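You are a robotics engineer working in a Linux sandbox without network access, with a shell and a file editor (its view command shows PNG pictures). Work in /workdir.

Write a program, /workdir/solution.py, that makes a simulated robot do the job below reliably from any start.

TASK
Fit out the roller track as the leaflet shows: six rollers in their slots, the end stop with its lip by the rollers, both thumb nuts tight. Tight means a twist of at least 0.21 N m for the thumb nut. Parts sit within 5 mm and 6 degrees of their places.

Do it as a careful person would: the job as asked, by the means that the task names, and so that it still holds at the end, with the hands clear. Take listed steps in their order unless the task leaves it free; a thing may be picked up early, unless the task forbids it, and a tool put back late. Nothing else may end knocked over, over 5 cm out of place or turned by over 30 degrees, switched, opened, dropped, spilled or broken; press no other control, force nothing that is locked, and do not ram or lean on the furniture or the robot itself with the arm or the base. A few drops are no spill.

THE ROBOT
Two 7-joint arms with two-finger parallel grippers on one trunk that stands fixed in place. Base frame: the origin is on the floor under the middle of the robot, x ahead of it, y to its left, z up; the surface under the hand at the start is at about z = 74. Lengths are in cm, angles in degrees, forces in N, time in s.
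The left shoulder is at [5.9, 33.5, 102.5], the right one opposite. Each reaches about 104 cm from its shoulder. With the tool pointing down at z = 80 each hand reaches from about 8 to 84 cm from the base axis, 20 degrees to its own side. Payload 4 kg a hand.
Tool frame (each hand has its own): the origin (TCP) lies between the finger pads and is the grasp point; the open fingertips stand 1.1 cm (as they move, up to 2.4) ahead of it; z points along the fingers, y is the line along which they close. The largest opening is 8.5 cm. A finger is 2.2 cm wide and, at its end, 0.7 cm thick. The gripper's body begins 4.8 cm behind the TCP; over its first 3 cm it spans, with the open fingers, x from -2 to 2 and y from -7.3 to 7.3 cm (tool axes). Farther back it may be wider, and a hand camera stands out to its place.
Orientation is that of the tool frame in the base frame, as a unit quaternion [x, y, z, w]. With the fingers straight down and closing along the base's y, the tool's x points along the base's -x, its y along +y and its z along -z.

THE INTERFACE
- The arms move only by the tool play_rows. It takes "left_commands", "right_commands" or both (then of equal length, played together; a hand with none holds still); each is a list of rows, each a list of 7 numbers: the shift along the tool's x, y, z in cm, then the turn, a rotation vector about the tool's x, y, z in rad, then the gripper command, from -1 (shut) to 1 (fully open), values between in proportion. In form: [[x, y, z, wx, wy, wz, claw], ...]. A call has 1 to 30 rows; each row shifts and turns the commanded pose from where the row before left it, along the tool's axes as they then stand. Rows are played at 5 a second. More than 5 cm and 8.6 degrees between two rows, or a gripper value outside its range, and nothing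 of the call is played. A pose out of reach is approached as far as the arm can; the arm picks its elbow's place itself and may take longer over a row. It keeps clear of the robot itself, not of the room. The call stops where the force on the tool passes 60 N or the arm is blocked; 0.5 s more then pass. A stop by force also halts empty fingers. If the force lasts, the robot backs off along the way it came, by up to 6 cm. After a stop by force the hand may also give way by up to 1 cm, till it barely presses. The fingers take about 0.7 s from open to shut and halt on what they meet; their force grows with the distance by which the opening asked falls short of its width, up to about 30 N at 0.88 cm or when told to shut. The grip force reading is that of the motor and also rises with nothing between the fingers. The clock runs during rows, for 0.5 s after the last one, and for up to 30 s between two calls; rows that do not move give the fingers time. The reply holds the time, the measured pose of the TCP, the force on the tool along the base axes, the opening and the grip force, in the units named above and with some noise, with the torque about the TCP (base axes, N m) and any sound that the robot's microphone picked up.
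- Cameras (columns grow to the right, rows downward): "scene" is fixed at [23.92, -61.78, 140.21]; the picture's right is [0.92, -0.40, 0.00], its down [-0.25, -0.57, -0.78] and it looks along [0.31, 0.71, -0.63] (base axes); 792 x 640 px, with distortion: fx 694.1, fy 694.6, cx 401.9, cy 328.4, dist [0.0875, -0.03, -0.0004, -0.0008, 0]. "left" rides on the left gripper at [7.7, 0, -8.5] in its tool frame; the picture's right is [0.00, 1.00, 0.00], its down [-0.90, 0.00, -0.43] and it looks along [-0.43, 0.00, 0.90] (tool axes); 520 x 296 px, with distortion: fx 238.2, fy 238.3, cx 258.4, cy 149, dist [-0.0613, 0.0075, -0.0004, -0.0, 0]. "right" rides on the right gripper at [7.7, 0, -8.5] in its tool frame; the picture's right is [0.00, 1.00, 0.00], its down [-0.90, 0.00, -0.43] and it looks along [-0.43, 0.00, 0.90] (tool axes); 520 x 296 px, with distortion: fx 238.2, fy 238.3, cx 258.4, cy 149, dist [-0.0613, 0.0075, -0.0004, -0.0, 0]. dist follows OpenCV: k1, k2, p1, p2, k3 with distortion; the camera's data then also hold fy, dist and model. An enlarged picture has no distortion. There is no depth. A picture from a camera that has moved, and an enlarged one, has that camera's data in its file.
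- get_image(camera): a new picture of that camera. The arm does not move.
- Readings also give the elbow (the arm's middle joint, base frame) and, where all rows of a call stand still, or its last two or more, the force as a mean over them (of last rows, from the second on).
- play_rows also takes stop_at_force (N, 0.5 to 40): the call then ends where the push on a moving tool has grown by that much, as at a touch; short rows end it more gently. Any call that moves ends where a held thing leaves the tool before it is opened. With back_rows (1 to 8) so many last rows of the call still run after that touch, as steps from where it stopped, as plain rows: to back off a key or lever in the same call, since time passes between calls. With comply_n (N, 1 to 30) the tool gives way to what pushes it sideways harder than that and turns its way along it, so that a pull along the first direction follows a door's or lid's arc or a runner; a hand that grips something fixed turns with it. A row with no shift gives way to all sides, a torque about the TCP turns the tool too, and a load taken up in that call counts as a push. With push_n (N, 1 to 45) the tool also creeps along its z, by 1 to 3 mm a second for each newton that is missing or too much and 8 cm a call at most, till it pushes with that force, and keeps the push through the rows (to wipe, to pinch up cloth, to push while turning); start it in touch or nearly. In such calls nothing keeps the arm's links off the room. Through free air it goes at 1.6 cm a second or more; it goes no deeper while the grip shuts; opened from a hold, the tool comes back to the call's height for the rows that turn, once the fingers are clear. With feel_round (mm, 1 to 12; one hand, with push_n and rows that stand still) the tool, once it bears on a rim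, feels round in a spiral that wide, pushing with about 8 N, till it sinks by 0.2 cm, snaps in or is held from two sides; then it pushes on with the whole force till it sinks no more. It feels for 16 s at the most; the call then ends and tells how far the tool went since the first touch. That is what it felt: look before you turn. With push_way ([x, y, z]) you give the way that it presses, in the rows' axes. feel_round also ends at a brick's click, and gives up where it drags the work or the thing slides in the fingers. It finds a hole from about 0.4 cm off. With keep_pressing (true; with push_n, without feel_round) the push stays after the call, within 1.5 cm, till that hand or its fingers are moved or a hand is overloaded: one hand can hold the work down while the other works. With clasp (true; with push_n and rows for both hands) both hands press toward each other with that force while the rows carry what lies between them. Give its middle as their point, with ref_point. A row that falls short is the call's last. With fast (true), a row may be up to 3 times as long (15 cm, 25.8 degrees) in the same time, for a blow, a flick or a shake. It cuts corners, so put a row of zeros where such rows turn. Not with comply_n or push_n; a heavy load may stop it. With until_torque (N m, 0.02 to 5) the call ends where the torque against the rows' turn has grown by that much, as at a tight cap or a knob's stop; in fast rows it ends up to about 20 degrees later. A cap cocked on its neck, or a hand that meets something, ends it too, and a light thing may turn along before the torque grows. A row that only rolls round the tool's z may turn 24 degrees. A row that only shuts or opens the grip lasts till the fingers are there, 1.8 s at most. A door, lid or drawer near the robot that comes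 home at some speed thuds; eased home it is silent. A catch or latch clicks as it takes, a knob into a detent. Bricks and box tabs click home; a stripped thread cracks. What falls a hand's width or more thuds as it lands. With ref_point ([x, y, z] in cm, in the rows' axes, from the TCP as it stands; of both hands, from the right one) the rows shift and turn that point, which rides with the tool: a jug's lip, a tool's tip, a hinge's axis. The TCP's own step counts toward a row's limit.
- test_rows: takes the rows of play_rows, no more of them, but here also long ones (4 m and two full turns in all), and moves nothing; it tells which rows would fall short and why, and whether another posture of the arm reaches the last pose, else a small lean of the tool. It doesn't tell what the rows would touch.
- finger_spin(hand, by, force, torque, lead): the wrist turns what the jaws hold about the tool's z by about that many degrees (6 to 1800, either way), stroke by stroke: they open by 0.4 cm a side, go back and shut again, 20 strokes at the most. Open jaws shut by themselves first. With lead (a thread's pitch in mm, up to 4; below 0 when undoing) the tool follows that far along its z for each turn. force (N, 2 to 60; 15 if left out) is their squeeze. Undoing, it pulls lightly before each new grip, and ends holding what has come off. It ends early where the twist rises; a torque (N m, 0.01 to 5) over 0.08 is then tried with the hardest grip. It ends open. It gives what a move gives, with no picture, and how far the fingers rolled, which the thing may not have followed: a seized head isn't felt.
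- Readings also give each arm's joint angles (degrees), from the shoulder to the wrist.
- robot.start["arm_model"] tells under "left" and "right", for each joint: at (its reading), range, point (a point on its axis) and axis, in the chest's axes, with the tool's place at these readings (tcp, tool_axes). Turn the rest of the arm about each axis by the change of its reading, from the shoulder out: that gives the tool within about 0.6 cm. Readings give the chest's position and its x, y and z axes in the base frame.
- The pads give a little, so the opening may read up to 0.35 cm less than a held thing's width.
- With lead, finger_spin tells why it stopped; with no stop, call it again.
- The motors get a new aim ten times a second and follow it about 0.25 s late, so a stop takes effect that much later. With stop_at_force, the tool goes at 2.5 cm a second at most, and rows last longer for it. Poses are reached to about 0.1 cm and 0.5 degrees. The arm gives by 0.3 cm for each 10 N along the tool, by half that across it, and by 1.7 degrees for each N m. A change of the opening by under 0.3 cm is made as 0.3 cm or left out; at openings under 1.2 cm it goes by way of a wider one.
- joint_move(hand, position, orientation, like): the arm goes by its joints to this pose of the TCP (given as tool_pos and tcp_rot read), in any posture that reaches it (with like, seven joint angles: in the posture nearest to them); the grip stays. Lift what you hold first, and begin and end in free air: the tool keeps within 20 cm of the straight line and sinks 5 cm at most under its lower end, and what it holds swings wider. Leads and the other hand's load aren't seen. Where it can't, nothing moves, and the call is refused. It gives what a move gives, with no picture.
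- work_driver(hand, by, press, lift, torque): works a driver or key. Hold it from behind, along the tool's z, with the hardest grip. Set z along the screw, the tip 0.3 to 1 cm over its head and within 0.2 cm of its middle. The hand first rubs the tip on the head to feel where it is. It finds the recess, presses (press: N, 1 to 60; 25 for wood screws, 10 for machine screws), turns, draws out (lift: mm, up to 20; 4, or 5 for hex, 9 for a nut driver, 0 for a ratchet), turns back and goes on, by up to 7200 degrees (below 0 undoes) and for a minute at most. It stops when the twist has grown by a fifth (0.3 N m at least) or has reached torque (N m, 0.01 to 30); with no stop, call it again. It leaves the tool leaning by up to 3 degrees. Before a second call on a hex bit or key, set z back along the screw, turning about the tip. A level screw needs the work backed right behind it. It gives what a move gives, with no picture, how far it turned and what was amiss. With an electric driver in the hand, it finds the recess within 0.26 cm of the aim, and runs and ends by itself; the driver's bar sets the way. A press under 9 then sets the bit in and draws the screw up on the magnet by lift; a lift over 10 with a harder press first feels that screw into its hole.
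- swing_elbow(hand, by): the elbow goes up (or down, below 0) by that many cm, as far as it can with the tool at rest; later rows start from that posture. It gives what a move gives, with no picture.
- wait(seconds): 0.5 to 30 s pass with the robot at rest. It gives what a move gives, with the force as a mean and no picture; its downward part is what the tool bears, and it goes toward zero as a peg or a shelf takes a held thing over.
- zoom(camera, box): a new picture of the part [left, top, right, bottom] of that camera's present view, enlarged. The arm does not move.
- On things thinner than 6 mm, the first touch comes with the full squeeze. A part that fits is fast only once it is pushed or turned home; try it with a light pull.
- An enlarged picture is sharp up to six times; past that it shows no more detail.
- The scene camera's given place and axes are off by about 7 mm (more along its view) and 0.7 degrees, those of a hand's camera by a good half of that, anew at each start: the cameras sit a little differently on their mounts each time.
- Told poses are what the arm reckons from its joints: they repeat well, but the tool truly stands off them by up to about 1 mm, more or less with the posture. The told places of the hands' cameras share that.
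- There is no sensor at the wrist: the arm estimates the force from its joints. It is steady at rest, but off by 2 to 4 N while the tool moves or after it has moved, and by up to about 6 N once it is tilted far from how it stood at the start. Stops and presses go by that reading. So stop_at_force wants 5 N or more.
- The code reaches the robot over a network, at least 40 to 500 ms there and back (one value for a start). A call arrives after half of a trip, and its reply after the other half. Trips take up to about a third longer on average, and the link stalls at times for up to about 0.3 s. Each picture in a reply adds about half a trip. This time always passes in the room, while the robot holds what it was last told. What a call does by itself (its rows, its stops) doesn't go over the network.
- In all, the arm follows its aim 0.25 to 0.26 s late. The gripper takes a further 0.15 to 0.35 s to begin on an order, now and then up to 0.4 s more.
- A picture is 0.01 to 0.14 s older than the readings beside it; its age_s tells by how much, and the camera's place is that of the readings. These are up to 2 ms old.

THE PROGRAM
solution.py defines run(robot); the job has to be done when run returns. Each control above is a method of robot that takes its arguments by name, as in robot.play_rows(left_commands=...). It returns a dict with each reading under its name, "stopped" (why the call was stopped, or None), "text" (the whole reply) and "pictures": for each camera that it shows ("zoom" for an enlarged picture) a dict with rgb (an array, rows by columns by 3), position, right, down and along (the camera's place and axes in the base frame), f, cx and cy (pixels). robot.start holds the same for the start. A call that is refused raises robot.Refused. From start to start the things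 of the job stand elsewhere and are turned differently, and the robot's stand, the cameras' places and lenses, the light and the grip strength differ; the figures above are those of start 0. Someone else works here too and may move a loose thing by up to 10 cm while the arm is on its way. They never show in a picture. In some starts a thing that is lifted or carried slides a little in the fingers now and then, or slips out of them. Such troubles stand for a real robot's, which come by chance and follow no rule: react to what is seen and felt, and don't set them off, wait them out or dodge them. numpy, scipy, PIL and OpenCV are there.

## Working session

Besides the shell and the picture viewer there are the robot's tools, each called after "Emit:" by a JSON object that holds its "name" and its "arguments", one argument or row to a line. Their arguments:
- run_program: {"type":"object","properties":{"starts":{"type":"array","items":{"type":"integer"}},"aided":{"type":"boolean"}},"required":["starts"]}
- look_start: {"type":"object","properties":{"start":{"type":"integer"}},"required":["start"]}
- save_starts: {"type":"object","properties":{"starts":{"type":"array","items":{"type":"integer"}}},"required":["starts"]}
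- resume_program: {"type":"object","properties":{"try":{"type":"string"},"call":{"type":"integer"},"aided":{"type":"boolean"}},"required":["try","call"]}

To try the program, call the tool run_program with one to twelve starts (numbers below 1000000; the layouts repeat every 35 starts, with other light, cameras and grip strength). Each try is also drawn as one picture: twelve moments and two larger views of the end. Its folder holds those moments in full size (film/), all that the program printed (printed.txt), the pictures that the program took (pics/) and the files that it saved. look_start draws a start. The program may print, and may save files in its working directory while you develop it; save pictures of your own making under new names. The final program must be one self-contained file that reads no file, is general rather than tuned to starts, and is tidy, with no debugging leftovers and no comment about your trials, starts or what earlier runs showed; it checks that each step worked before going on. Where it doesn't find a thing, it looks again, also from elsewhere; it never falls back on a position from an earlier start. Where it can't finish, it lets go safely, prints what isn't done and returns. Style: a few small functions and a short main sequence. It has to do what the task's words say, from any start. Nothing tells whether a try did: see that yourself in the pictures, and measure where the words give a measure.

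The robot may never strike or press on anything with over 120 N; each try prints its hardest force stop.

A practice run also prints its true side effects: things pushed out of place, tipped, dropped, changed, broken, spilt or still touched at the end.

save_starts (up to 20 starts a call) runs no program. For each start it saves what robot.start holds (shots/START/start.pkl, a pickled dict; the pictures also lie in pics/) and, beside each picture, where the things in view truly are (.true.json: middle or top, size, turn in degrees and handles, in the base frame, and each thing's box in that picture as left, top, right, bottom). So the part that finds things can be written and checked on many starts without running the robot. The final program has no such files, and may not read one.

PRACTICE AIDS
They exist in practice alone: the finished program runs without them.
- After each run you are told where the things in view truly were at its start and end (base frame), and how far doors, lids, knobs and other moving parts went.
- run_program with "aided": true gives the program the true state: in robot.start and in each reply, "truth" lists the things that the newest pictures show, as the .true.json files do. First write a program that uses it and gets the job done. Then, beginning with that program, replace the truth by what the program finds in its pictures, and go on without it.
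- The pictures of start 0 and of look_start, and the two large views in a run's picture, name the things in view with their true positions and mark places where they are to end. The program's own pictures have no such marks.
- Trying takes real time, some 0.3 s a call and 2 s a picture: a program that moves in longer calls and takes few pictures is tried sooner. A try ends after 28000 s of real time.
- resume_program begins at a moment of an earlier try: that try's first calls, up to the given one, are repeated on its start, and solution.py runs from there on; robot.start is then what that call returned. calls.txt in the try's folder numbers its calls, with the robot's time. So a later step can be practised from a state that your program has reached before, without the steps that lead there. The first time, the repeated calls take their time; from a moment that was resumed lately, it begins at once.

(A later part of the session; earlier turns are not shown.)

```bash
cd /workdir; cat > dev/lg.sh <<'E'
#!/bin/bash
# lg.sh run [from [to]] : compact log without moves ; MOV=1 shows moves
f=$(ls -d /workdir/runs/$1*/log.txt | head -1)
awk -v a=${2:-0} -v b=${3:-99999} -v m=${MOV:-0} '{n=substr($1,2)+0} n>=a && n<=b && (m || $2!=">" || /stopped|finger/)' $f | sed -E "s/ +/ /g; s/\[ /[/g; s/ \]/]/g; s/stopped in row/row/; s/the force on the tool changed by as much as/F/; s/'stop_at_force'/saf/; s/-0\. /0 /g; s/([ [-])0\./\1./g" | cut -c1-${W:-210}
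E
chmod +x dev/lg.sh; dev/lg.sh 008_start70 0 720
```

```text
[26] survey track [60.01 -8.86 74.16 .14 . -.08] mounts [-.04 -.06 .44 .07] [.19 .17 .34 .06] cpu 56
[26] loose steel [55.3 -23.4 76. 3.5] steel [55.6 33.9 76.3 159.2] steel [59.9 45.7 75.9 159.1] steel [55.7 -29.4 76.3 -176.4] rubber [58.2 40.1 75.9 159.7] rubber [54.8 -16.9 76.5 3.7] stop [75.1 16.8 74. 102.
[26] PLAN nut left aside cost 12.4 take [58. 12. 77. 180. 0 -.] give [45. -3. 77. 90. 0 .]
[30] measure nut [57.87 11.87 74.78 0 0 -.] sh .56 [.56 .56] ERR [-.13 -.03 -.02] .0 true [58.0, 11.9, 74.8] tilt 0
[32] measure nut [57.91 11.89 74.77 0 0 -.] sh .41 [.41 .41] ERR [-.09 -.01 -.03] .0 true [58.0, 11.9, 74.8] tilt 0
[32] SETBACK in pick the part is not where it was
[56] survey track [59.96 -8.85 74.21 .07 -.01 -.14] mounts [-.05 -.07 .45 .01] [.21 .15 .35 .03] cpu 104
[56] loose steel [55.6 33.9 76.3 159.2] steel [55.5 -29.6 76.1 3.9] steel [59.9 45.7 75.8 159.3] steel [55.3 -23.4 76.1 3.2] rubber [55.1 -17.1 76.3 1.8] rubber [58. 40. 75.7 159.7] stop [75.1 16.9 73.9 102.5] 
[56] PLAN nut left aside cost 12.6 take [58. 12. 77. 180. 0 -.] give [45. -3. 77. 90. 0 -.]
[60] measure nut [57.79 11.85 74.79 0 0 -.] sh .62 [.62 .62] ERR [-.21 -.05 -.01] .0 true [58.0, 11.9, 74.8] tilt 0
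[62] measure nut [57.86 11.89 74.78 0 0 -.] sh .41 [.41 .41] ERR [-.14 -.01 -.02] .0 true [58.0, 11.9, 74.8] tilt 0
[62] SETBACK in pick the part is not where it was
[86] survey track [59.97 -8.82 74.16 .07 0 -.04] mounts [-.05 -.09 .45 -.01] [.2 .15 .35 -.03] cpu 144
[86] loose steel [56.2 34.3 75.8 159.6] steel [59.9 45.6 76. 159.5] steel [55.5 -29.6 76.1 4.3] steel [55.1 -23.2 76.4 4.2] rubber [55.1 -17.1 76.2 2.7] rubber [57.7 39.9 75.8 159.3] stop [75.1 16.9 74. 102.4] 
[86] PLAN nut left aside cost 12.7 take [58. 12. 77. -150. . -.] give [45. -3. 77. 120. 0 -.]
[90] measure nut [57.82 11.85 74.77 . 0 -.] sh 1.00 [1. 1.] ERR [-.18 -.05 -.03] .0 true [58.0, 11.9, 74.8] tilt 0
[92] measure nut [57.82 11.85 74.75 . 0 -.] sh .41 [.41 .41] ERR [-.18 -.05 -.05] .0 true [58.0, 11.9, 74.8] tilt 0
[92] SETBACK in pick the part is not where it was
[117] survey track [59.95 -8.88 74.2 .12 -.15 -.04] mounts [-.05 -.09 .45 -.01] [.2 .12 .36 -.06] cpu 195
[117] loose steel [59.8 45.6 76.1 159.4] steel [55.6 -29.5 76.4 3.6] steel [55.6 33.9 76.2 159.3] steel [55.1 -23.2 76.5 -176.1] rubber [54.8 -16.8 76.5 4.3] rubber [58. 40.4 75.9 159.6] stop [75.2 16.9 73.9 10
[117] PLAN nut left aside cost 13.2 take [58. 12. 77. -120. . -.] give [45. -3. 77. 150. 0 -.]
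[121] measure nut [57.84 11.79 74.79 . 0 -.] sh 1.00 [1. 1.] ERR [-.16 -.11 -.01] .0 true [58.0, 11.9, 74.8] tilt 0
[123] measure nut [57.87 11.8 74.79 . 0 -.] sh .52 [.52 .52] ERR [-.13 -.1 -.01] .0 true [58.0, 11.9, 74.8] tilt 0
[127] sight nut slip [.02 -.01 .02 -.01 -.33 .01] goal [.01 -.01 .07 .04] miss [0 -.05 2.83 .11] sh [.73 .72 .94] ERR [-.12 0 -.04] .0 true [45.5, -2.9, 77.9] tilt 1
[129] sight nut slip [.01 -.01 .04 -.01 -.43 .02] goal [.01 -.05 .02 .03] miss [-.06 .02 .97 .19] sh [.49 .49 .84] ERR [-.14 .01 -.05] .0 true [45.6, -2.9, 76.0] tilt 1
[133] sight nut slip [-.01 -.03 .06 -.01 -.55 .03] goal [.04 -.01 -.01 .01] miss [-.01 .02 -.22 -.41] sh [.42 .39 .84] ERR [-.1 .1 -.08] .0 true [45.6, -3.0, 74.8] tilt 1
[136] measure nut [45.51 -2.92 74.72 -90.12 -.46 .16] sh 1.00 [1. 1.] ERR [-.09 .08 -.08] .0 true [45.6, -3.0, 74.8] tilt 0
[136] PLAN steel left final cost 12.5 take [55. 34. 78. 159. -3. -7.] give [60. 23. 80. -180. 0 -8.]
[139] measure steel [55.7 33.93 76.28 159.43 -.31 -.] sh .84 [.84 .84] ERR [-.1 .03 -.02] .4 true [55.8, 33.9, 76.3] tilt 90
[141] measure steel [55.73 33.9 76.31 159.44 -.05 -.] sh .79 [.79 .79] ERR [-.07 . .01] .4 true [55.8, 33.9, 76.3] tilt 90
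[145] sight steel slip [.02 .01 -.02 -.31 -.32 .02] goal [.04 .07 -.03 .02] miss [.08 .12 3.64 .27] sh [.73 .73 .65] ERR [-.03 -.02 .08] .4 true [59.9, 22.9, 81.7] tilt 90
[147] sight steel slip [.05 -.03 -.07 -.22 -.96 .01] goal [.04 .11 -.05 .08] miss [.01 .01 1.82 -.49] sh [.68 .68 .59] ERR [-.08 .04 .24] .4 true [60.0, 23.0, 79.7] tilt 90
[152] > play_r l 8 {saf: 6} t=467.7 [59.73 23.06 79.68 179.77 -.25 -8.37] gap 2.92 F [-1.6, -2.2, -2.1] Tz -.03 q7 -21.1 {'stopped': "row 8 (left hand): F was asked; the commanded pose now lies on the row's lin
[153] sight steel slip [.08 -.01 -.08 -.25 -1.49 .02] goal [.07 .12 -.08 .02] miss [-.03 -.02 .09 -.64] sh [.68 .68 .58] ERR [-.03 .06 .19] .0 true [60.0, 23.0, 78.0] tilt 90
[156] measure steel [59.95 23.05 77.97 179.97 -1.06 .23] sh .80 [.8 .8] ERR [-.15 .05 -.03] -.0 true [60.1, 23.0, 78.0] tilt 90
[156] PLAN steel left final cost 12.8 take [60. 46. 78. 159. . .] give [60. 18. 80. -180. 0 -.]
[159] measure steel [60.06 45.54 76.28 159.44 .28 .] sh .88 [.88 .87] ERR [-.14 .04 -.02] .4 true [60.2, 45.5, 76.3] tilt 90
[161] measure steel [60.11 45.53 76.32 159.43 .13 .] sh .86 [.86 .86] ERR [-.09 .03 .02] .4 true [60.2, 45.5, 76.3] tilt 90
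[165] sight steel slip [.12 -.01 -.03 .16 -.58 .01] goal [.04 -.02 0 .06] miss [.04 .07 3.5 -.53] sh [.79 .74 .87] ERR [-.02 -.06 .08] .7 true [59.9, 17.9, 81.6] tilt 90
[167] sight steel slip [.14 -.02 -.09 .12 -1.24 .03] goal [.06 .08 -.07 .05] miss [-.05 .03 1.78 -.3] sh [.76 .69 .93] ERR [. -.02 .19] .2 true [60.0, 18.0, 79.7] tilt 90
[170] > play_r l 8 {saf: 6} t=498.7 [59.88 18.03 79.54 -179.66 . -.8] gap 2.92 F [-.6, 1.1, 2.2] Tz -.09 q7 -23.0 {'stopped': "row 8 (left hand): F was asked; the commanded pose now lies on the row's line, as f
[171] sight steel slip [.15 -.02 -.1 .03 -1.44 .04] goal [.09 .04 -.04 .07] miss [-.04 -.08 .04 -.3] sh [.7 .6 .93] ERR [.01 .05 .17] .3 true [60.0, 18.0, 78.0] tilt 90
[174] measure steel [60.19 18.05 78.15 -179.81 -2.3 -.03] sh .62 [.62 .62] ERR [.19 .05 .15] .2 true [60.0, 18.0, 78.0] tilt 90
[174] PLAN steel right final cost 14.3 take [55. -23. 78. -176. 0 .] give [60. 13. 80. -180. 0 -.]
[178] measure steel [55.16 -23.17 76.21 -176.33 -.21 -.01] sh .88 [.87 .88] ERR [-.04 .03 -.09] -.3 true [55.2, -23.2, 76.3] tilt 90
[180] measure steel [55.2 -23.18 76.29 -176.29 .14 -.01] sh .64 [.64 .64] ERR [0 .02 -.01] -.3 true [55.2, -23.2, 76.3] tilt 90
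[184] sight steel slip [.1 0 .21 -.07 .23 -.09] goal [.09 .08 -.05 -.] miss [-.07 .14 3.68 .76] sh [.82 .8 .77] ERR [-.02 .07 .11] .2 true [60.1, 12.8, 81.7] tilt 90
[186] sight steel slip [.12 .01 .21 -.08 .2 -.17] goal [.1 .06 -.1 .] miss [.05 -.01 1.69 -.19] sh [.8 .8 .77] ERR [-.04 . .07] .2 true [60.0, 13.0, 79.7] tilt 91
[192] sight steel slip [.13 .01 .15 -.12 -.37 -.23] goal [.13 .08 .03 -.05] miss [-.05 .02 -.06 -.6] sh [.71 .71 .77] ERR [-.03 0 .14] .1 true [60.1, 13.0, 78.0] tilt 90
[195] measure steel [60.18 13.03 78.14 -179.77 -1.17 -.] sh .68 [.68 .68] ERR [.18 .03 .14] .2 true [60.0, 13.0, 78.0] tilt 90
[195] PLAN steel right final cost 13.4 take [56. -29. 78. -176. . -.] give [60. 3. 80. -180. 0 -.]
[198] measure steel [55.5 -29.37 76.22 3.69 .19 .] sh .92 [.92 .92] ERR [-.1 .03 -.08] -.3 true [55.6, -29.4, 76.3] tilt 90
[200] measure steel [55.59 -29.36 76.28 3.73 -.05 .] sh .84 [.84 .84] ERR [-.01 .04 -.02] -.3 true [55.6, -29.4, 76.3] tilt 90
[204] sight steel slip [.07 .03 -.02 -.08 -.43 .] goal [.03 -.16 -.39 -.02] miss [-.11 .11 4.06 -.97] sh [.84 .8 .86] ERR [.02 -.03 .06] .5 true [59.9, 2.9, 81.8] tilt 90
[206] sight steel slip [.1 .01 -.07 -.11 -1.27 -.02] goal [.05 -.19 -.53 .04] miss [.01 -.05 1.9 1.78] sh [.74 .74 .78] ERR [-.01 .01 .06] -.0 true [60.0, 2.7, 79.5] tilt 91
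[211] > play_r r 8 {saf: 6} t=573.6 [59.86 3.01 79.48 -179.89 -.23 -.69] gap 2.92 F [-1.0, 2.0, -2.0] Tz .15 q7 -48.0 {'stopped': "row 7 (right hand): F was asked; the commanded pose now lies on the row's line,
[212] sight steel slip [.11 .01 -.09 .03 -1.62 -.05] goal [.09 -.15 -.37 .09] miss [-.06 .21 .29 .54] sh [.77 .77 .8] ERR [.05 -.01 .1] .1 true [59.9, 3.0, 78.0] tilt 90
[215] measure steel [59.9 2.99 77.92 .06 1.34 -.28] sh .78 [.78 .78] ERR [0 -.01 -.08] .1 true [59.9, 3.0, 78.0] tilt 90
[215] PLAN rubber left final cost 13.1 take [58. 40. 77. 160. . .] give [60. 8. 80. -180. 0 -.]
[219] measure rubber [57.76 39.72 75.9 159.36 -2.33 .01] sh .84 [.5 .84] ERR [-.24 .02 -.4] .4 true [58.0, 39.7, 76.3] tilt 90
[221] measure rubber [57.85 39.75 76.1 159.42 -1.34 .] sh .91 [.91 .91] ERR [-.15 .05 -.2] .4 true [58.0, 39.7, 76.3] tilt 90
[225] sight rubber slip [-.03 . -.13 .42 3.48 -.02] goal [.02 -.01 -.14 -.11] miss [-.12 .03 4. 4.12] sh [.65 .38 .71] ERR [-.12 -.01 -.06] -1.1 true [60.2, 7.9, 82.1] tilt 88
[227] sight rubber slip [.04 -.01 .05 -.05 1.19 -.04] goal [.1 .1 -.04 .01] miss [.07 .06 1.34 -2.49] sh [.67 .68 .66] ERR [-.05 -.03 -.22] .3 true [60.0, 8.0, 79.7] tilt 92
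[231] sight rubber slip [.02 -.01 .02 -.13 .97 -.06] goal [.1 .16 .04 .02] miss [.03 .07 -.34 -.78] sh [.78 .78 .63] ERR [-.12 .02 -.22] -.2 true [60.1, 8.0, 78.1] tilt 90
[234] sight rubber slip [.02 -.02 .03 -.04 .97 -.05] goal [.04 .02 -.07 -.03] miss [-.07 -.1 1.86 .18] sh [.69 .69 .72] ERR [-.06 -.04 -.13] .3 true [60.1, 8.1, 80.1] tilt 90
[240] sight rubber slip [.03 0 .02 -.14 1. -.07] goal [.07 .12 0 -.01] miss [.09 .07 -.34 -.09] sh [.77 .7 .57] ERR [-.12 -.03 -.16] .1 true [60.0, 8.0, 78.0] tilt 90
[243] sight rubber slip [.03 -.02 .05 -.13 .95 -.07] goal [.05 .05 -.03 -.04] miss [-.02 -.06 1.66 -.09] sh [.67 .67 .63] ERR [-.12 .04 -.18] .4 true [60.1, 8.0, 80.0] tilt 90
[246] sight rubber slip [-.15 -.03 .04 -.06 .95 -.08] goal [.1 .17 . -.01] miss [.11 .09 -.29 -.06] sh [.74 .73 .67] ERR [-.31 .01 -.21] .3 true [60.2, 8.0, 78.1] tilt 90
[249] measure rubber [59.93 8.03 77.59 -179.7 -1.71 .3] sh .88 [.88 .87] ERR [-.27 .03 -.41] .3 true [60.2, 8.0, 78.0] tilt 90
[249] PLAN rubber right final cost 12.4 take [55. -17. 78. -176. . -.] give [60. -2. 80. -180. 0 -.]
[253] measure rubber [54.74 -16.98 75.81 3.53 3.81 -.03] sh .92 [.92 .92] ERR [-.06 .02 -.49] -.5 true [54.8, -17.0, 76.3] tilt 90
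[255] measure rubber [54.74 -16.98 76.08 3.74 1.2 -.02] sh .82 [.82 .82] ERR [-.06 .02 -.22] -.3 true [54.8, -17.0, 76.3] tilt 90
[259] sight rubber slip [.04 .01 .25 -.12 .76 -.03] goal [.12 -.16 -.45 .23] miss [-.06 .16 3.84 -.86] sh [.69 .69 .72] ERR [-.02 -.03 -.21] -.6 true [60.0, -2.1, 81.8] tilt 89
[261] sight rubber slip [.07 .01 .23 -.14 .42 -.05] goal [.09 -.15 -.46 .19] miss [-.01 -.04 1.7 -.14] sh [.77 .77 .69] ERR [.01 .03 -.27] -.5 true [60.0, -2.3, 79.7] tilt 89
[264] > play_r r 8 {saf: 6} t=664.4 [59.95 -1.99 80.18 -179.77 .11 1.03] gap 3.03 F [-.7, 3.1, -1.0] Tz .01 q7 -45.2 {'stopped': "row 6 (right hand): F was asked; the commanded pose now lies on the row's line, 
[265] sight rubber slip [.1 0 .34 .09 .36 -.09] goal [.1 -.08 -.42 .05] miss [. .16 .61 .39] sh [.75 .67 .69] ERR [.03 .01 -.22] .1 true [60.0, -2.0, 78.6] tilt 90
[268] sight rubber slip [.09 -.01 .37 .08 .2 -.13] goal [.07 -.12 -.44 .15] miss [-.03 .02 1.65 .04] sh [.75 .75 .68] ERR [-.03 .03 -.2] .1 true [60.0, -2.2, 79.6] tilt 90
[273] > play_r r 8 {saf: 6} t=675.5 [59.94 -2.02 80.24 -179.89 .11 .46] gap 3.03 F [.2, 1.6, -1.7] Tz .07 q7 -45.5 {'stopped': "row 6 (right hand): F was asked; the commanded pose now lies on the row's line, as
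[274] sight rubber slip [.09 0 .36 .06 -.05 -.17] goal [.09 -.08 -.39 .05] miss [0 .13 .63 .19] sh [.77 .68 .65] ERR [.01 .08 -.17] .1 true [60.0, -2.1, 78.6] tilt 90
[277] sight rubber slip [.1 . .36 .06 -.08 -.18] goal [.08 -.09 -.42 .05] miss [.08 -.06 1.79 .22] sh [.7 .71 .65] ERR [-.01 .07 -.25] .1 true [60.1, -2.3, 79.8] tilt 90
[279] > play_r r 8 {saf: 6} t=683.2 [59.91 -1.98 80.11 -179.77 .23 .46] gap 3.03 F [-1.2, 2.8, -2.6] Tz -.14 q7 -45.2 {'stopped': "row 6 (right hand): F was asked; the commanded pose now lies on the row's line,
[280] sight rubber slip [.08 .01 .3 .18 .11 -.22] goal [.04 -.07 -.38 .07] miss [.01 .15 .54 .09] sh [.77 .72 .68] ERR [-.12 .01 -.15] .0 true [60.1, -2.0, 78.5] tilt 90
[283] sight rubber slip [.1 .01 .36 .06 -.06 -.23] goal [.12 -.11 -.43 .41] miss [-.11 .02 1.64 .68] sh [.73 .73 .62] ERR [.03 .04 -.19] .3 true [59.9, -2.2, 79.6] tilt 90
[288] > play_r r 8 {saf: 6} t=694.2 [59.76 -2.13 80.56 -179.66 .11 -.11] gap 3.03 F [-1.7, -.9, -.4] Tz -.09 q7 -45.4 {'stopped': "row 5 (right hand): F was asked; the commanded pose now lies on the row's line,
[289] sight rubber slip [.12 . .35 .07 -.42 -.26] goal [.05 -.08 -.42 .1] miss [-.12 .01 .99 -.03] sh [.77 .77 .69] ERR [-.03 .07 -.24] .3 true [59.9, -2.2, 79.0] tilt 89
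[292] sight rubber slip [.1 .01 .37 .07 -.14 -.27] goal [.12 -.09 -.43 .15] miss [-.08 .04 1.65 .25] sh [.76 .76 .66] ERR [-.04 .08 -.19] .3 true [60.0, -2.2, 79.6] tilt 90
[297] > play_r r 8 {saf: 6} t=705.6 [59.89 -1.99 79.91 -179.77 .11 -.11] gap 3.03 F [-2.2, 1.1, -1.8] Tz -.01 q7 -45.4 {'stopped': "row 7 (right hand): F was asked; the commanded pose now lies on the row's line
[298] sight rubber slip [.08 .02 .27 .23 .74 -.35] goal [.11 -.09 -.39 .12] miss [-.04 .16 .38 -1.04] sh [.78 .72 .67] ERR [-.01 -.01 -.12] .0 true [60.0, -2.0, 78.3] tilt 89
[301] sight rubber slip [.1 0 .36 .04 -.31 -.36] goal [.11 -.12 -.47 .25] miss [-.01 .08 1.66 1.16] sh [.76 .76 .63] ERR [.02 -.02 -.22] .3 true [60.0, -2.1, 79.6] tilt 90
[306] > play_r r 8 {saf: 6} t=716.7 [59.92 -2.18 80.5 -179.89 .34 .] gap 3.03 F [-1.3, .5, -2.6] Tz .13 q7 -44.8 {'stopped': "row 5 (right hand): F was asked; the commanded pose now lies on the row's line, as f
[307] sight rubber slip [.12 -.01 .35 .12 -.66 -.37] goal [.07 -.08 -.42 .15] miss [.02 -.02 .93 .35] sh [.7 .63 .69] ERR [-.08 .03 -.2] .0 true [60.1, -2.2, 78.9] tilt 90
[310] sight rubber slip [.12 .01 .37 .07 -.5 -.39] goal [.07 -.1 -.45 .1] miss [-.03 -.01 1.69 -.21] sh [.69 .69 .62] ERR [-.03 .02 -.27] -.5 true [60.0, -2.2, 79.7] tilt 89
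[315] > play_r r 8 {saf: 6} t=727.9 [60.11 -2.04 80.19 -179.54 .46 .] gap 3.03 F [.4, 1.8, -1.9] Tz .24 q7 -44.1 {'stopped': "row 6 (right hand): F was asked; the commanded pose now lies on the row's line, as f
[316] sight rubber slip [.08 -.01 .31 .32 -.58 -.47] goal [.07 -.1 -.4 .13] miss [.17 .14 .63 .37] sh [.76 .76 .65] ERR [-.02 -.03 -.18] .1 true [60.2, -2.0, 78.6] tilt 90
[319] sight rubber slip [.1 -.01 .36 .21 -1.19 -.49] goal [.08 -.11 -.4 .19] miss [-.03 .03 1.74 1.] sh [.69 .69 .66] ERR [-.02 .05 -.17] .3 true [60.0, -2.2, 79.7] tilt 90
[324] > play_r r 8 {saf: 6} t=739.2 [59.58 -2.02 80.06 -179.66 .69 -.34] gap 3.03 F [-1.0, 2.6, -2.3] Tz -.08 q7 -44.9 {'stopped': "row 7 (right hand): F was asked; the commanded pose now lies on the row's line
[325] sight rubber slip [.12 -.01 .26 .43 -.27 -.55] goal [.08 -.09 -.4 .07] miss [-.31 .16 .55 -.75] sh [.76 .76 .73] ERR [. -.01 -.15] -.1 true [59.7, -2.0, 78.5] tilt 90
[326] SETBACK in set_in the part does not go in
[328] > play_r r 12 {saf: 6} t=747.6 [54.69 -17.01 78.11 -176.56 -.15 1.26] gap 3.03 F [-1.3, -.3, -1.2] Tz -.01 q7 -36.2 {'stopped': "row 10 (right hand): F was asked; the commanded pose now lies on the row's 
[353] survey track [59.96 -8.89 74.2 .11 .08 -.05] mounts [-.05 -.09 .45 -.01] [.2 .12 .36 -.06] cpu 230
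[353] loose rubber [54.8 -16.7 76.8 3.7] stop [75.1 16.9 73.9 102.5] nut [45.7 -3. 74.8 .] nut [71.9 -16.3 74.8 .]
< truncated lines 103-141 >
... [.06 -.03 .01 -.11] miss [.03 .12 1.07 .24] sh [.66 .65 .68] ERR [-.09 -.04 -.02] .0 true [52.6, -8.8, 82.2] tilt 2
[457] > play_r r 6 {saf: 6} t=1183.5 [52.55 -8.85 83.64 -149.98 .18 .64] gap 2.92 F [-1.0, -.2, 1.0] Tz .13 q7 -.4 {'stopped': "row 5 (right hand): F was asked; the commanded pose now lies on the row's line, as
[458] sight nut slip [. -.01 -.01 .06 .43 -.12] goal [.16 -.02 .02 -.14] miss [-.04 .08 .38 -.15] sh [.6 .53 .65] ERR [-.06 -.03 -.08] .0 true [52.6, -8.8, 81.6] tilt 1
[461] sight nut slip [0 -.01 -.01 .07 .3 -.14] goal [.05 -.05 .02 -.12] miss [.05 .11 1.08 .28] sh [.63 .65 .66] ERR [-.09 .02 -.09] .0 true [52.6, -8.9, 82.3] tilt 2
[466] > play_r r 6 {saf: 6} t=1194.4 [52.33 -8.96 83.65 -149.98 -.45 .35] gap 2.92 F [-1.2, -.8, 1.9] Tz .05 q7 -1.2 {'stopped': "row 5 (right hand): F was asked; the commanded pose now lies on the row's line, 
[467] sight nut slip [.05 . -.02 .09 .17 -.17] goal [.09 -.05 . -.14] miss [-.08 -.05 .43 -.07] sh [.69 .55 .62] ERR [-.03 -.06 -.06] .0 true [52.4, -8.9, 81.6] tilt 1
[470] sight nut slip [-.01 -.01 0 .1 .17 -.18] goal [.08 -.05 .01 -.08] miss [-.05 . 1.08 -.12] sh [.63 .56 .6] ERR [-.09 -.03 -.1] .0 true [52.5, -8.9, 82.3] tilt 1
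[472] > play_r r 6 {saf: 6} t=1201.6 [52.52 -8.82 83.65 -149.98 -.06 .22] gap 2.92 F [-.7, .8, .6] Tz .04 q7 -.9 {'stopped': "row 4 (right hand): F was asked; the commanded pose now lies on the row's line, as f
[473] sight nut slip [0 -.02 .02 .1 .16 -.2] goal [.13 -.03 .01 -.1] miss [-.05 .11 .38 -.27] sh [.64 .56 .66] ERR [-.09 -.01 -.1] .0 true [52.6, -8.8, 81.6] tilt 1
[476] sight nut slip [-.06 -.02 .04 .11 .33 -.23] goal [.02 -.04 .01 -.12] miss [.05 .08 1.04 .5] sh [.66 .62 .67] ERR [-.13 0 -.14] .0 true [52.6, -8.9, 82.3] tilt 1
[481] > play_r r 6 {saf: 6} t=1212.4 [52.42 -9.05 83.66 -149.98 -.06 .22] gap 2.92 F [.1, -.8, .9] Tz .09 q7 -.7 {'stopped': "row 5 (right hand): F was asked; the commanded pose now lies on the row's line, as f
[482] sight nut slip [-.01 -.03 .02 .12 .33 -.24] goal [.08 -.04 -.01 -.06] miss [.01 -.1 .41 -.25] sh [.6 .48 .61] ERR [-.09 -.03 -.09] .0 true [52.5, -9.0, 81.6] tilt 1
[485] sight nut slip [. -.02 .01 .14 .31 -.28] goal [.01 -.02 .02 -.09] miss [.09 .12 1.05 .26] sh [.63 .62 .66] ERR [-.1 .03 -.03] .0 true [52.6, -8.9, 82.2] tilt 1
[490] > play_r r 6 {saf: 6} t=1223.2 [52.57 -8.94 83.66 -149.98 .34 -.38] gap 2.92 F [-.7, -.1, .4] Tz -.01 q7 -.8 {'stopped': "row 5 (right hand): F was asked; the commanded pose now lies on the row's line, as
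[491] sight nut slip [.03 -.02 -.03 .15 .17 -.31] goal [.09 -.05 .02 -.08] miss [.11 .12 .43 -.59] sh [.6 .53 .65] ERR [-.09 -.01 -.04] .0 true [52.7, -8.9, 81.6] tilt 1
[494] sight nut slip [.06 -.02 -.01 .18 .04 -.35] goal [.05 -.02 .07 -.11] miss [.07 0 .99 .8] sh [.6 .6 .67] ERR [-.03 .04 -.03] .0 true [52.5, -9.0, 82.2] tilt 1
[499] > play_r r 6 {saf: 6} t=1234.1 [52.09 -9. 83.67 -149.73 .31 -.27] gap 2.92 F [-1.0, -1.1, .4] Tz .23 q7 -.8 {'stopped': "row 5 (right hand): F was asked; the commanded pose now lies on the row's line, as 
[500] sight nut slip [.06 0 -.04 .19 -.08 -.36] goal [.08 -.06 .01 -.11] miss [-.25 -.16 .46 -.39] sh [.63 .63 .59] ERR [-.05 .03 -.02] .0 true [52.2, -9.0, 81.6] tilt 1
[501] SETBACK in set_in the part does not go in
[528] survey track [59.98 -8.84 74.14 .13 .09 -.05] mounts [-.05 -.09 .45 -.01] [.2 .12 .36 -.06] cpu 241
[528] loose nut [72.1 -16.3 74.8 .]
[528] PLAN nut right final cost 13.8 take [72. -16. 77. -120. 0 -.] give [52. -9. 83. -180. 0 .]
[531] measure nut [72.14 -16.33 74.75 0 . -.] sh 1.00 [1. 1.] ERR [-.06 -.03 -.05] .0 true [72.2, -16.3, 74.8] tilt 0
[533] measure nut [72.16 -16.3 74.76 0 . -.] sh .62 [.62 .62] ERR [-.04 . -.04] .0 true [72.2, -16.3, 74.8] tilt 0
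[537] sight nut slip [-.03 0 .04 . .3 -.01] goal [0 -.11 -.03 -.02] miss [-.14 -.06 3.08 -.05] sh [.64 .56 .53] ERR [-.13 .03 -.1] .0 true [52.4, -8.9, 84.2] tilt 1
[539] sight nut slip [-2.25 0 1.5 . 19.6 .02] goal [.15 -.13 0 .07] miss [-.81 -1.37 -.24 -9.58] sh [.6 .66 .44] ERR [-1.56 .02 -1.39] .0 true [52.5, -9.0, 82.2] tilt 1
[544] > play_r r 6 {saf: 6} t=1334.1 [55.11 -8.94 83.71 -179.53 -.77 19.58] gap 2.92 F [.1, .1, .9] Tz .02 q7 -21.4 {'stopped': "row 6 (right hand): F was asked; the commanded pose now lies on the row's line, a
[545] sight nut slip [-.41 .01 .05 -.01 7.85 .02] goal [.19 . -.01 -.06] miss [.96 1.4 .68 5.34] sh [.47 .57 .16] ERR [-.22 .03 .02] .0 true [54.5, -9.0, 81.7] tilt 20
[548] sight nut slip [-.21 0 -.05 -.01 6.8 .02] goal [.11 -.1 -.02 -.11] miss [.05 .24 1.2 .67] sh [.62 .36 .32] ERR [-.06 .03 .03] .0 true [52.8, -8.9, 82.2] tilt 8
[553] > play_r r 6 {saf: 6} t=1345.5 [52.69 -8.85 83.58 -180. .11 6.88] gap 2.92 F [-.7, 1.7, -.8] Tz .09 q7 -24.6 {'stopped': "row 5 (right hand): F was asked; the commanded pose now lies on the row's line, as
[554] sight nut slip [-.17 0 -.08 -.02 5.63 .03] goal [.12 -.06 -.01 -.02] miss [-.07 .01 .51 .76] sh [.54 .45 .21] ERR [-.02 .06 -.05] .0 true [52.5, -8.9, 81.6] tilt 7
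[557] sight nut slip [-.15 .01 -.04 -.03 4.86 .03] goal [.11 -.11 -.03 -.04] miss [-.05 -.02 1.14 .05] sh [.58 .36 .36] ERR [-.05 -.03 -.04] .0 true [52.5, -8.9, 82.2] tilt 5
[561] > play_r r 6 {saf: 6} t=1355.0 [52.8 -8.92 83.64 -179.66 -.24 4.93] gap 2.92 F [-.9, -1.1, .0] Tz -.01 q7 -25.2 {'stopped': "row 5 (right hand): F was asked; the commanded pose now lies on the row's line,
[562] sight nut slip [-.16 . -.02 -.04 4.33 .03] goal [.13 -.07 -.01 .] miss [.06 .08 .5 .14] sh [.53 .45 .21] ERR [-.08 -.03 -.06] .0 true [52.7, -8.9, 81.6] tilt 5
[565] sight nut slip [.09 . -.23 -.04 3.27 .01] goal [.16 -.05 -.01 .04] miss [.14 .24 1.29 .97] sh [.57 .32 .21] ERR [.23 0 .13] .0 true [52.6, -8.9, 82.2] tilt 5
[569] > play_r r 6 {saf: 6} t=1364.7 [52.27 -8.9 83.71 -179.77 -.12 3.55] gap 2.92 F [-.2, -1.1, 1.5] Tz .02 q7 -25.9 {'stopped': "row 4 (right hand): F was asked; the commanded pose now lies on the row's line,
[570] sight nut slip [-2.17 -.02 1.25 -.05 22.55 -.02] goal [.07 -.06 .01 -.06] miss [-.89 -1.5 -.47 -9.47] sh [.57 .76 .24] ERR [-1.48 . -1.01] .0 true [52.2, -8.9, 81.6] tilt 4
[573] sight nut slip [-.38 0 .09 -.05 7.03 -.02] goal [.23 -.15 -.04 -.01] miss [.65 1.24 1.58 8.] sh [.47 .6 .13] ERR [-.18 .06 -.11] .0 true [54.2, -9.0, 82.7] tilt 22
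[576] > play_r r 6 {saf: 6} t=1374.5 [53.06 -8.88 83.62 -179.89 -.12 7.22] gap 2.92 F [.1, .0, 1.6] Tz .0 q7 -24.3 {'stopped': "row 5 (right hand): F was asked; the commanded pose now lies on the row's line, as
[577] sight nut slip [-.1 .01 -.09 -.07 5.1 -.03] goal [.16 -.06 -.01 -.05] miss [.16 .3 .56 .95] sh [.57 .38 .19] ERR [.09 . -.] .0 true [52.8, -8.9, 81.6] tilt 7
[580] sight nut slip [-.05 . -.1 -.07 4.27 -.03] goal [.12 -.06 -.02 -.02] miss [-.04 .07 1.2 .47] sh [.63 .39 .35] ERR [.05 .06 .03] .0 true [52.5, -8.9, 82.2] tilt 5
[585] > play_r r 6 {saf: 6} t=1385.2 [52.54 -8.98 83.66 -179.77 -.12 4.24] gap 2.92 F [-1.8, -.4, 2.4] Tz .07 q7 -25.4 {'stopped': "row 5 (right hand): F was asked; the commanded pose now lies on the row's line
[586] sight nut slip [-.11 . -.03 -.08 3.65 -.02] goal [.16 -.08 -.01 .11] miss [-.02 -.15 .53 .19] sh [.58 .47 .21] ERR [-.09 .01 -.03] .0 true [52.5, -9.0, 81.6] tilt 4
[589] sight nut slip [-.08 . -.04 -.08 3.15 -.03] goal [.11 -.1 -.02 -.07] miss [.05 .01 1.03 .4] sh [.54 .52 .23] ERR [-.07 .01 -.03] .0 true [52.6, -9.0, 82.1] tilt 4
[592] > play_r r 6 {saf: 6} t=1393.6 [52.79 -8.92 83.65 -179.77 -.01 3.32] gap 2.92 F [.3, .2, 1.3] Tz .11 q7 -25.6 {'stopped': "row 4 (right hand): F was asked; the commanded pose now lies on the row's line, a
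[593] sight nut slip [-2.09 0 1.15 -.09 23.16 -.07] goal [.15 -.1 -.01 .02] miss [-.61 -1.01 -.41 -9.81] sh [.56 .61 .22] ERR [-1.34 -.02 -.98] .0 true [52.7, -8.9, 81.6] tilt 3
[596] sight nut slip [-.52 . -.09 -.1 14.57 -.08] goal [.11 -.06 -.02 -.04] miss [.78 1.39 1.74 4.12] sh [.4 .56 .16] ERR [-.01 .01 .17] .0 true [54.1, -8.9, 82.6] tilt 23
[601] > play_r r 6 {saf: 6} t=1405.7 [52.72 -8.89 83.75 -180. .11 14.36] gap 2.92 F [-1.0, .0, 2.0] Tz -.01 q7 -22.6 {'stopped': "row 4 (right hand): F was asked; the commanded pose now lies on the row's line, 
[602] sight nut slip [-.45 .02 -.14 -.1 13.41 -.08] goal [.13 -.06 -.01 -.01] miss [-.13 -.21 .84 .53] sh [.69 .62 .15] ERR [-.02 -.01 .17] .0 true [52.3, -8.9, 81.7] tilt 14
[603] SETBACK in set_in the part does not go in
[630] survey track [59.95 -8.85 74.17 .11 .1 -.06] mounts [-.05 -.09 .45 -.01] [.2 .12 .36 -.06] cpu 248
[630] loose nut [72.2 -16.4 74.8 -.]
[630] PLAN nut right final cost 14.5 take [72. -16. 77. -120. 0 -.] give [52. -9. 83. -150. 0 .]
[633] measure nut [72.21 -16.32 74.74 0 0 -.] sh 1.00 [1. 1.] ERR [.01 -.12 -.06] .0 true [72.2, -16.2, 74.8] tilt 0
[635] measure nut [72.22 -16.29 74.73 0 0 -.] sh .72 [.72 .72] ERR [.02 -.09 -.07] .0 true [72.2, -16.2, 74.8] tilt 0
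[639] sight nut slip [-.04 .02 -.01 . -.08 -.02] goal [.06 -.12 .01 -.07] miss [-.11 -.13 3. -.02] sh [.72 .69 .58] ERR [-.03 -.02 -.1] .0 true [52.3, -9.0, 84.2] tilt 1
[641] sight nut slip [-.02 . -.02 .01 -.26 -.04] goal [-.31 .02 -.86 .05] miss [.36 .12 2.01 .07] sh [.66 .59 .72] ERR [-.07 0 -.06] .0 true [52.5, -8.9, 82.3] tilt 1
[646] > play_r r 7 {saf: 6} t=1505.3 [52.11 -8.75 83.58 -149.87 -.2 .3] gap 2.89 F [-.2, .1, 1.9] Tz .29 q7 -2.3 {'stopped': "row 3 (right hand): F was asked; the commanded pose now lies on the row's line, as f
[647] sight nut slip [-.05 . -.06 .02 -.29 -.06] goal [-.33 .03 -.65 .13] miss [.01 .03 1.07 .88] sh [.65 .57 .77] ERR [-.05 .01 -.09] .0 true [52.1, -8.8, 81.6] tilt 1
[650] sight nut slip [-.22 0 .07 .02 .26 -.07] goal [-.27 -.03 -.74 .08] miss [-.14 -.07 1.1 -1.25] sh [.69 .74 .74] ERR [-.26 -.17 -.25] .0 true [52.2, -8.7, 81.7] tilt 3
[655] > play_r r 6 {saf: 6} t=1516.4 [52.38 -8.76 82.93 -149.98 -.28 .16] gap 2.89 F [.4, -.5, 2.4] Tz .13 q7 -2.3 {'stopped': "row 5 (right hand): F was asked; the commanded pose now lies on the row's line, as
[656] sight nut slip [-.18 .02 .03 .01 .41 -.08] goal [-.2 -.01 -.71 .05] miss [.07 .03 .4 -.3] sh [.57 .5 .7] ERR [-.16 -.07 -.12] .0 true [52.4, -8.8, 80.9] tilt 0
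[659] sight nut slip [-.2 . .04 .01 .71 -.08] goal [-.29 .01 -.69 .09] miss [.06 .04 1.11 .13] sh [.66 .57 .77] ERR [-.16 -.13 -.2] .0 true [52.3, -8.7, 81.7] tilt 0
[664] > play_r r 6 {saf: 6} t=1527.3 [52.38 -8.74 82.95 -149.87 -.62 .54] gap 2.89 F [.6, -1.1, 1.2] Tz .16 q7 -2.4 {'stopped': "row 4 (right hand): F was asked; the commanded pose now lies on the row's line, a
[665] sight nut slip [-.08 .01 -.05 0 .68 -.09] goal [-.18 .02 -.64 .11] miss [.1 .09 .42 -.21] sh [.63 .51 .69] ERR [-.09 0 -.03] .0 true [52.4, -8.8, 80.9] tilt 0
[668] sight nut slip [.08 0 .03 -.01 -5.2 -.09] goal [-.28 . -.61 .09] miss [.04 .02 1.06 3.] sh [.61 .71 .77] ERR [-.17 -.05 -.16] .0 true [52.3, -8.8, 81.7] tilt 0
[673] > play_r r 6 {saf: 6} t=1538.2 [51.93 -8.91 83.55 -149.84 1.84 -4.61] gap 2.89 F [-1.2, .3, .8] Tz .18 q7 -3.3 {'stopped': "row 3 (right hand): F was asked; the commanded pose now lies on the row's line, 
[674] sight nut slip [.07 0 .2 -.01 -7.93 -.08] goal [.04 -.07 . -.06] miss [-.4 -.27 .13 .78] sh [.71 .76 .59] ERR [-.18 -.05 -.37] .0 true [52.1, -8.9, 81.6] tilt 6
[677] sight nut slip [.12 0 .13 -.01 -7.39 -.08] goal [.01 -.05 -.06 -.08] miss [.05 .03 1.3 -.09] sh [.74 .69 .62] ERR [-.16 0 -.28] .0 true [52.6, -8.9, 82.6] tilt 8
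[682] > play_r r 6 {saf: 6} t=1549.3 [52.26 -8.87 83.63 -150.29 3.59 -6.4] gap 2.89 F [-.7, -.3, 1.1] Tz .08 q7 -3.0 {'stopped': "row 5 (right hand): F was asked; the commanded pose now lies on the row's line, 
[683] sight nut slip [.09 -.02 .16 -.02 -7.35 -.07] goal [.04 -.05 -.04 -.07] miss [-.1 .06 .3 -.15] sh [.71 .69 .62] ERR [-.15 -.11 -.35] .0 true [52.5, -8.7, 81.7] tilt 8
[686] sight nut slip [.1 0 .14 -.02 -7.15 -.08] goal [.02 -.1 -.07 -.06] miss [.03 -.04 1.13 .29] sh [.74 .69 .64] ERR [-.2 -.1 -.26] .0 true [52.6, -8.9, 82.4] tilt 8
[691] > play_r r 6 {saf: 6} t=1560.4 [52.31 -9.12 83.61 -149.67 3.84 -5.85] gap 2.89 F [-1.3, -.1, 1.5] Tz .07 q7 -1.7 {'stopped': "row 6 (right hand): F was asked; the commanded pose now lies on the row's line
[692] sight nut slip [.1 0 .13 -.03 -7.13 -.08] goal [-.03 -.01 -.22 -.03] miss [.14 -.13 .49 .27] sh [.65 .63 .62] ERR [-.1 -.05 -.24] .0 true [52.5, -9.0, 81.6] tilt 8
[695] sight nut slip [.12 -.02 .21 -.05 -9.27 -.05] goal [.01 -.08 -.04 -.08] miss [-.09 -.01 .87 .87] sh [.65 .71 .62] ERR [-.21 -.09 -.38] .0 true [52.5, -8.8, 82.3] tilt 8
[700] > play_r r 6 {saf: 6} t=1571.6 [52.43 -9.07 83.67 -150.11 4.24 -7.89] gap 2.89 F [-.7, -.2, 1.6] Tz .09 q7 -3.0 {'stopped': "row 6 (right hand): F was asked; the commanded pose now lies on the row's line,
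[701] sight nut slip [.13 0 .2 -.05 -8.86 -.06] goal [. -.08 -.1 -.06] miss [.22 .05 .37 -.37] sh [.71 .63 .64] ERR [-.22 -.1 -.34] .0 true [52.8, -8.9, 81.7] tilt 10
[704] sight nut slip [.09 . .23 -.06 -8.87 -.06] goal [.02 -.07 -.08 -.06] miss [-.02 -.01 .99 .09] sh [.76 .63 .64] ERR [-.23 -.12 -.4] .0 true [52.6, -8.8, 82.4] tilt 9
[710] sight nut slip [.17 0 .1 -.08 -8.34 -.04] goal [. -.07 -.14 -.07] miss [-.16 -.01 -.08 -.37] sh [.66 .66 .61] ERR [-.17 -.05 -.23] .0 true [52.4, -8.8, 81.1] tilt 8
[711] > finger r 0 {'by': 1800, 'force': 15, 'torque': .3, 'lead': 1.25} t=1648.6 [52.14 -8.92 83.26 .11 4.6 -7.79] gap 4.45 F [-.7, -.3, -.5] Tz .12 q7 -167.6 {'fingers rolled': 930.0, 'strokes': 6}
[712] > finger r 0 {'by': 1800, 'force': 15, 'torque': .3, 'lead': 1.25} t=1691.5 [51.9 -9.02 84.07 -179.54 5.31 -7.43] gap .0 F [.0, .5, .8] Tz .34 q7 -23.4 {'stopped': 'the grip shut on nothing', 'fingers rol
[713] > finger r 0 {'by': 1800, 'force': 15, 'torque': .3, 'lead': 1.25} t=1693.8 [51.9 -9.02 84.07 -179.54 5.31 -7.43] gap .0 F [.1, .4, .8] Tz .35 q7 -23.4 {'stopped': 'the jaws are shut, and hold nothing'}
[714] > finger r 0 {'by': 1800, 'force': 15, 'torque': .3, 'lead': 1.25} t=1696.2 [51.9 -9.02 84.07 -179.54 5.31 -7.43] gap .0 F [.0, .5, .9] Tz .33 q7 -23.4 {'stopped': 'the jaws are shut, and hold nothing'}
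[715] > finger r 0 {'by': 1800, 'force': 15, 'torque': .3, 'lead': 1.25} t=1698.5 [51.9 -9.02 84.07 -179.54 5.31 -7.43] gap .0 F [.1, .5, .6] Tz .34 q7 -23.4 {'stopped': 'the jaws are shut, and hold nothing'}
[716] > finger r 0 {'by': 1800, 'force': 15, 'torque': .3, 'lead': 1.25} t=1700.8 [51.9 -9.02 84.07 -179.54 5.31 -7.43] gap .0 F [.0, .5, .8] Tz .35 q7 -23.4 {'stopped': 'the jaws are shut, and hold nothing'}
[717] > finger r 0 {'by': 1800, 'force': 15, 'torque': .3, 'lead': 1.25} t=1703.2 [51.9 -9.02 84.07 -179.54 5.31 -7.43] gap .0 F [.2, .5, .8] Tz .33 q7 -23.4 {'stopped': 'the jaws are shut, and hold nothing'}
[718] > finger r 0 {'by': 1800, 'force': 15, 'torque': .3, 'lead': 1.25} t=1705.5 [51.9 -9.02 84.07 -179.54 5.31 -7.43] gap .0 F [.0, .5, .7] Tz .32 q7 -23.4 {'stopped': 'the jaws are shut, and hold nothing'}
[718] SETBACK in tighten the nut does not come tight
```

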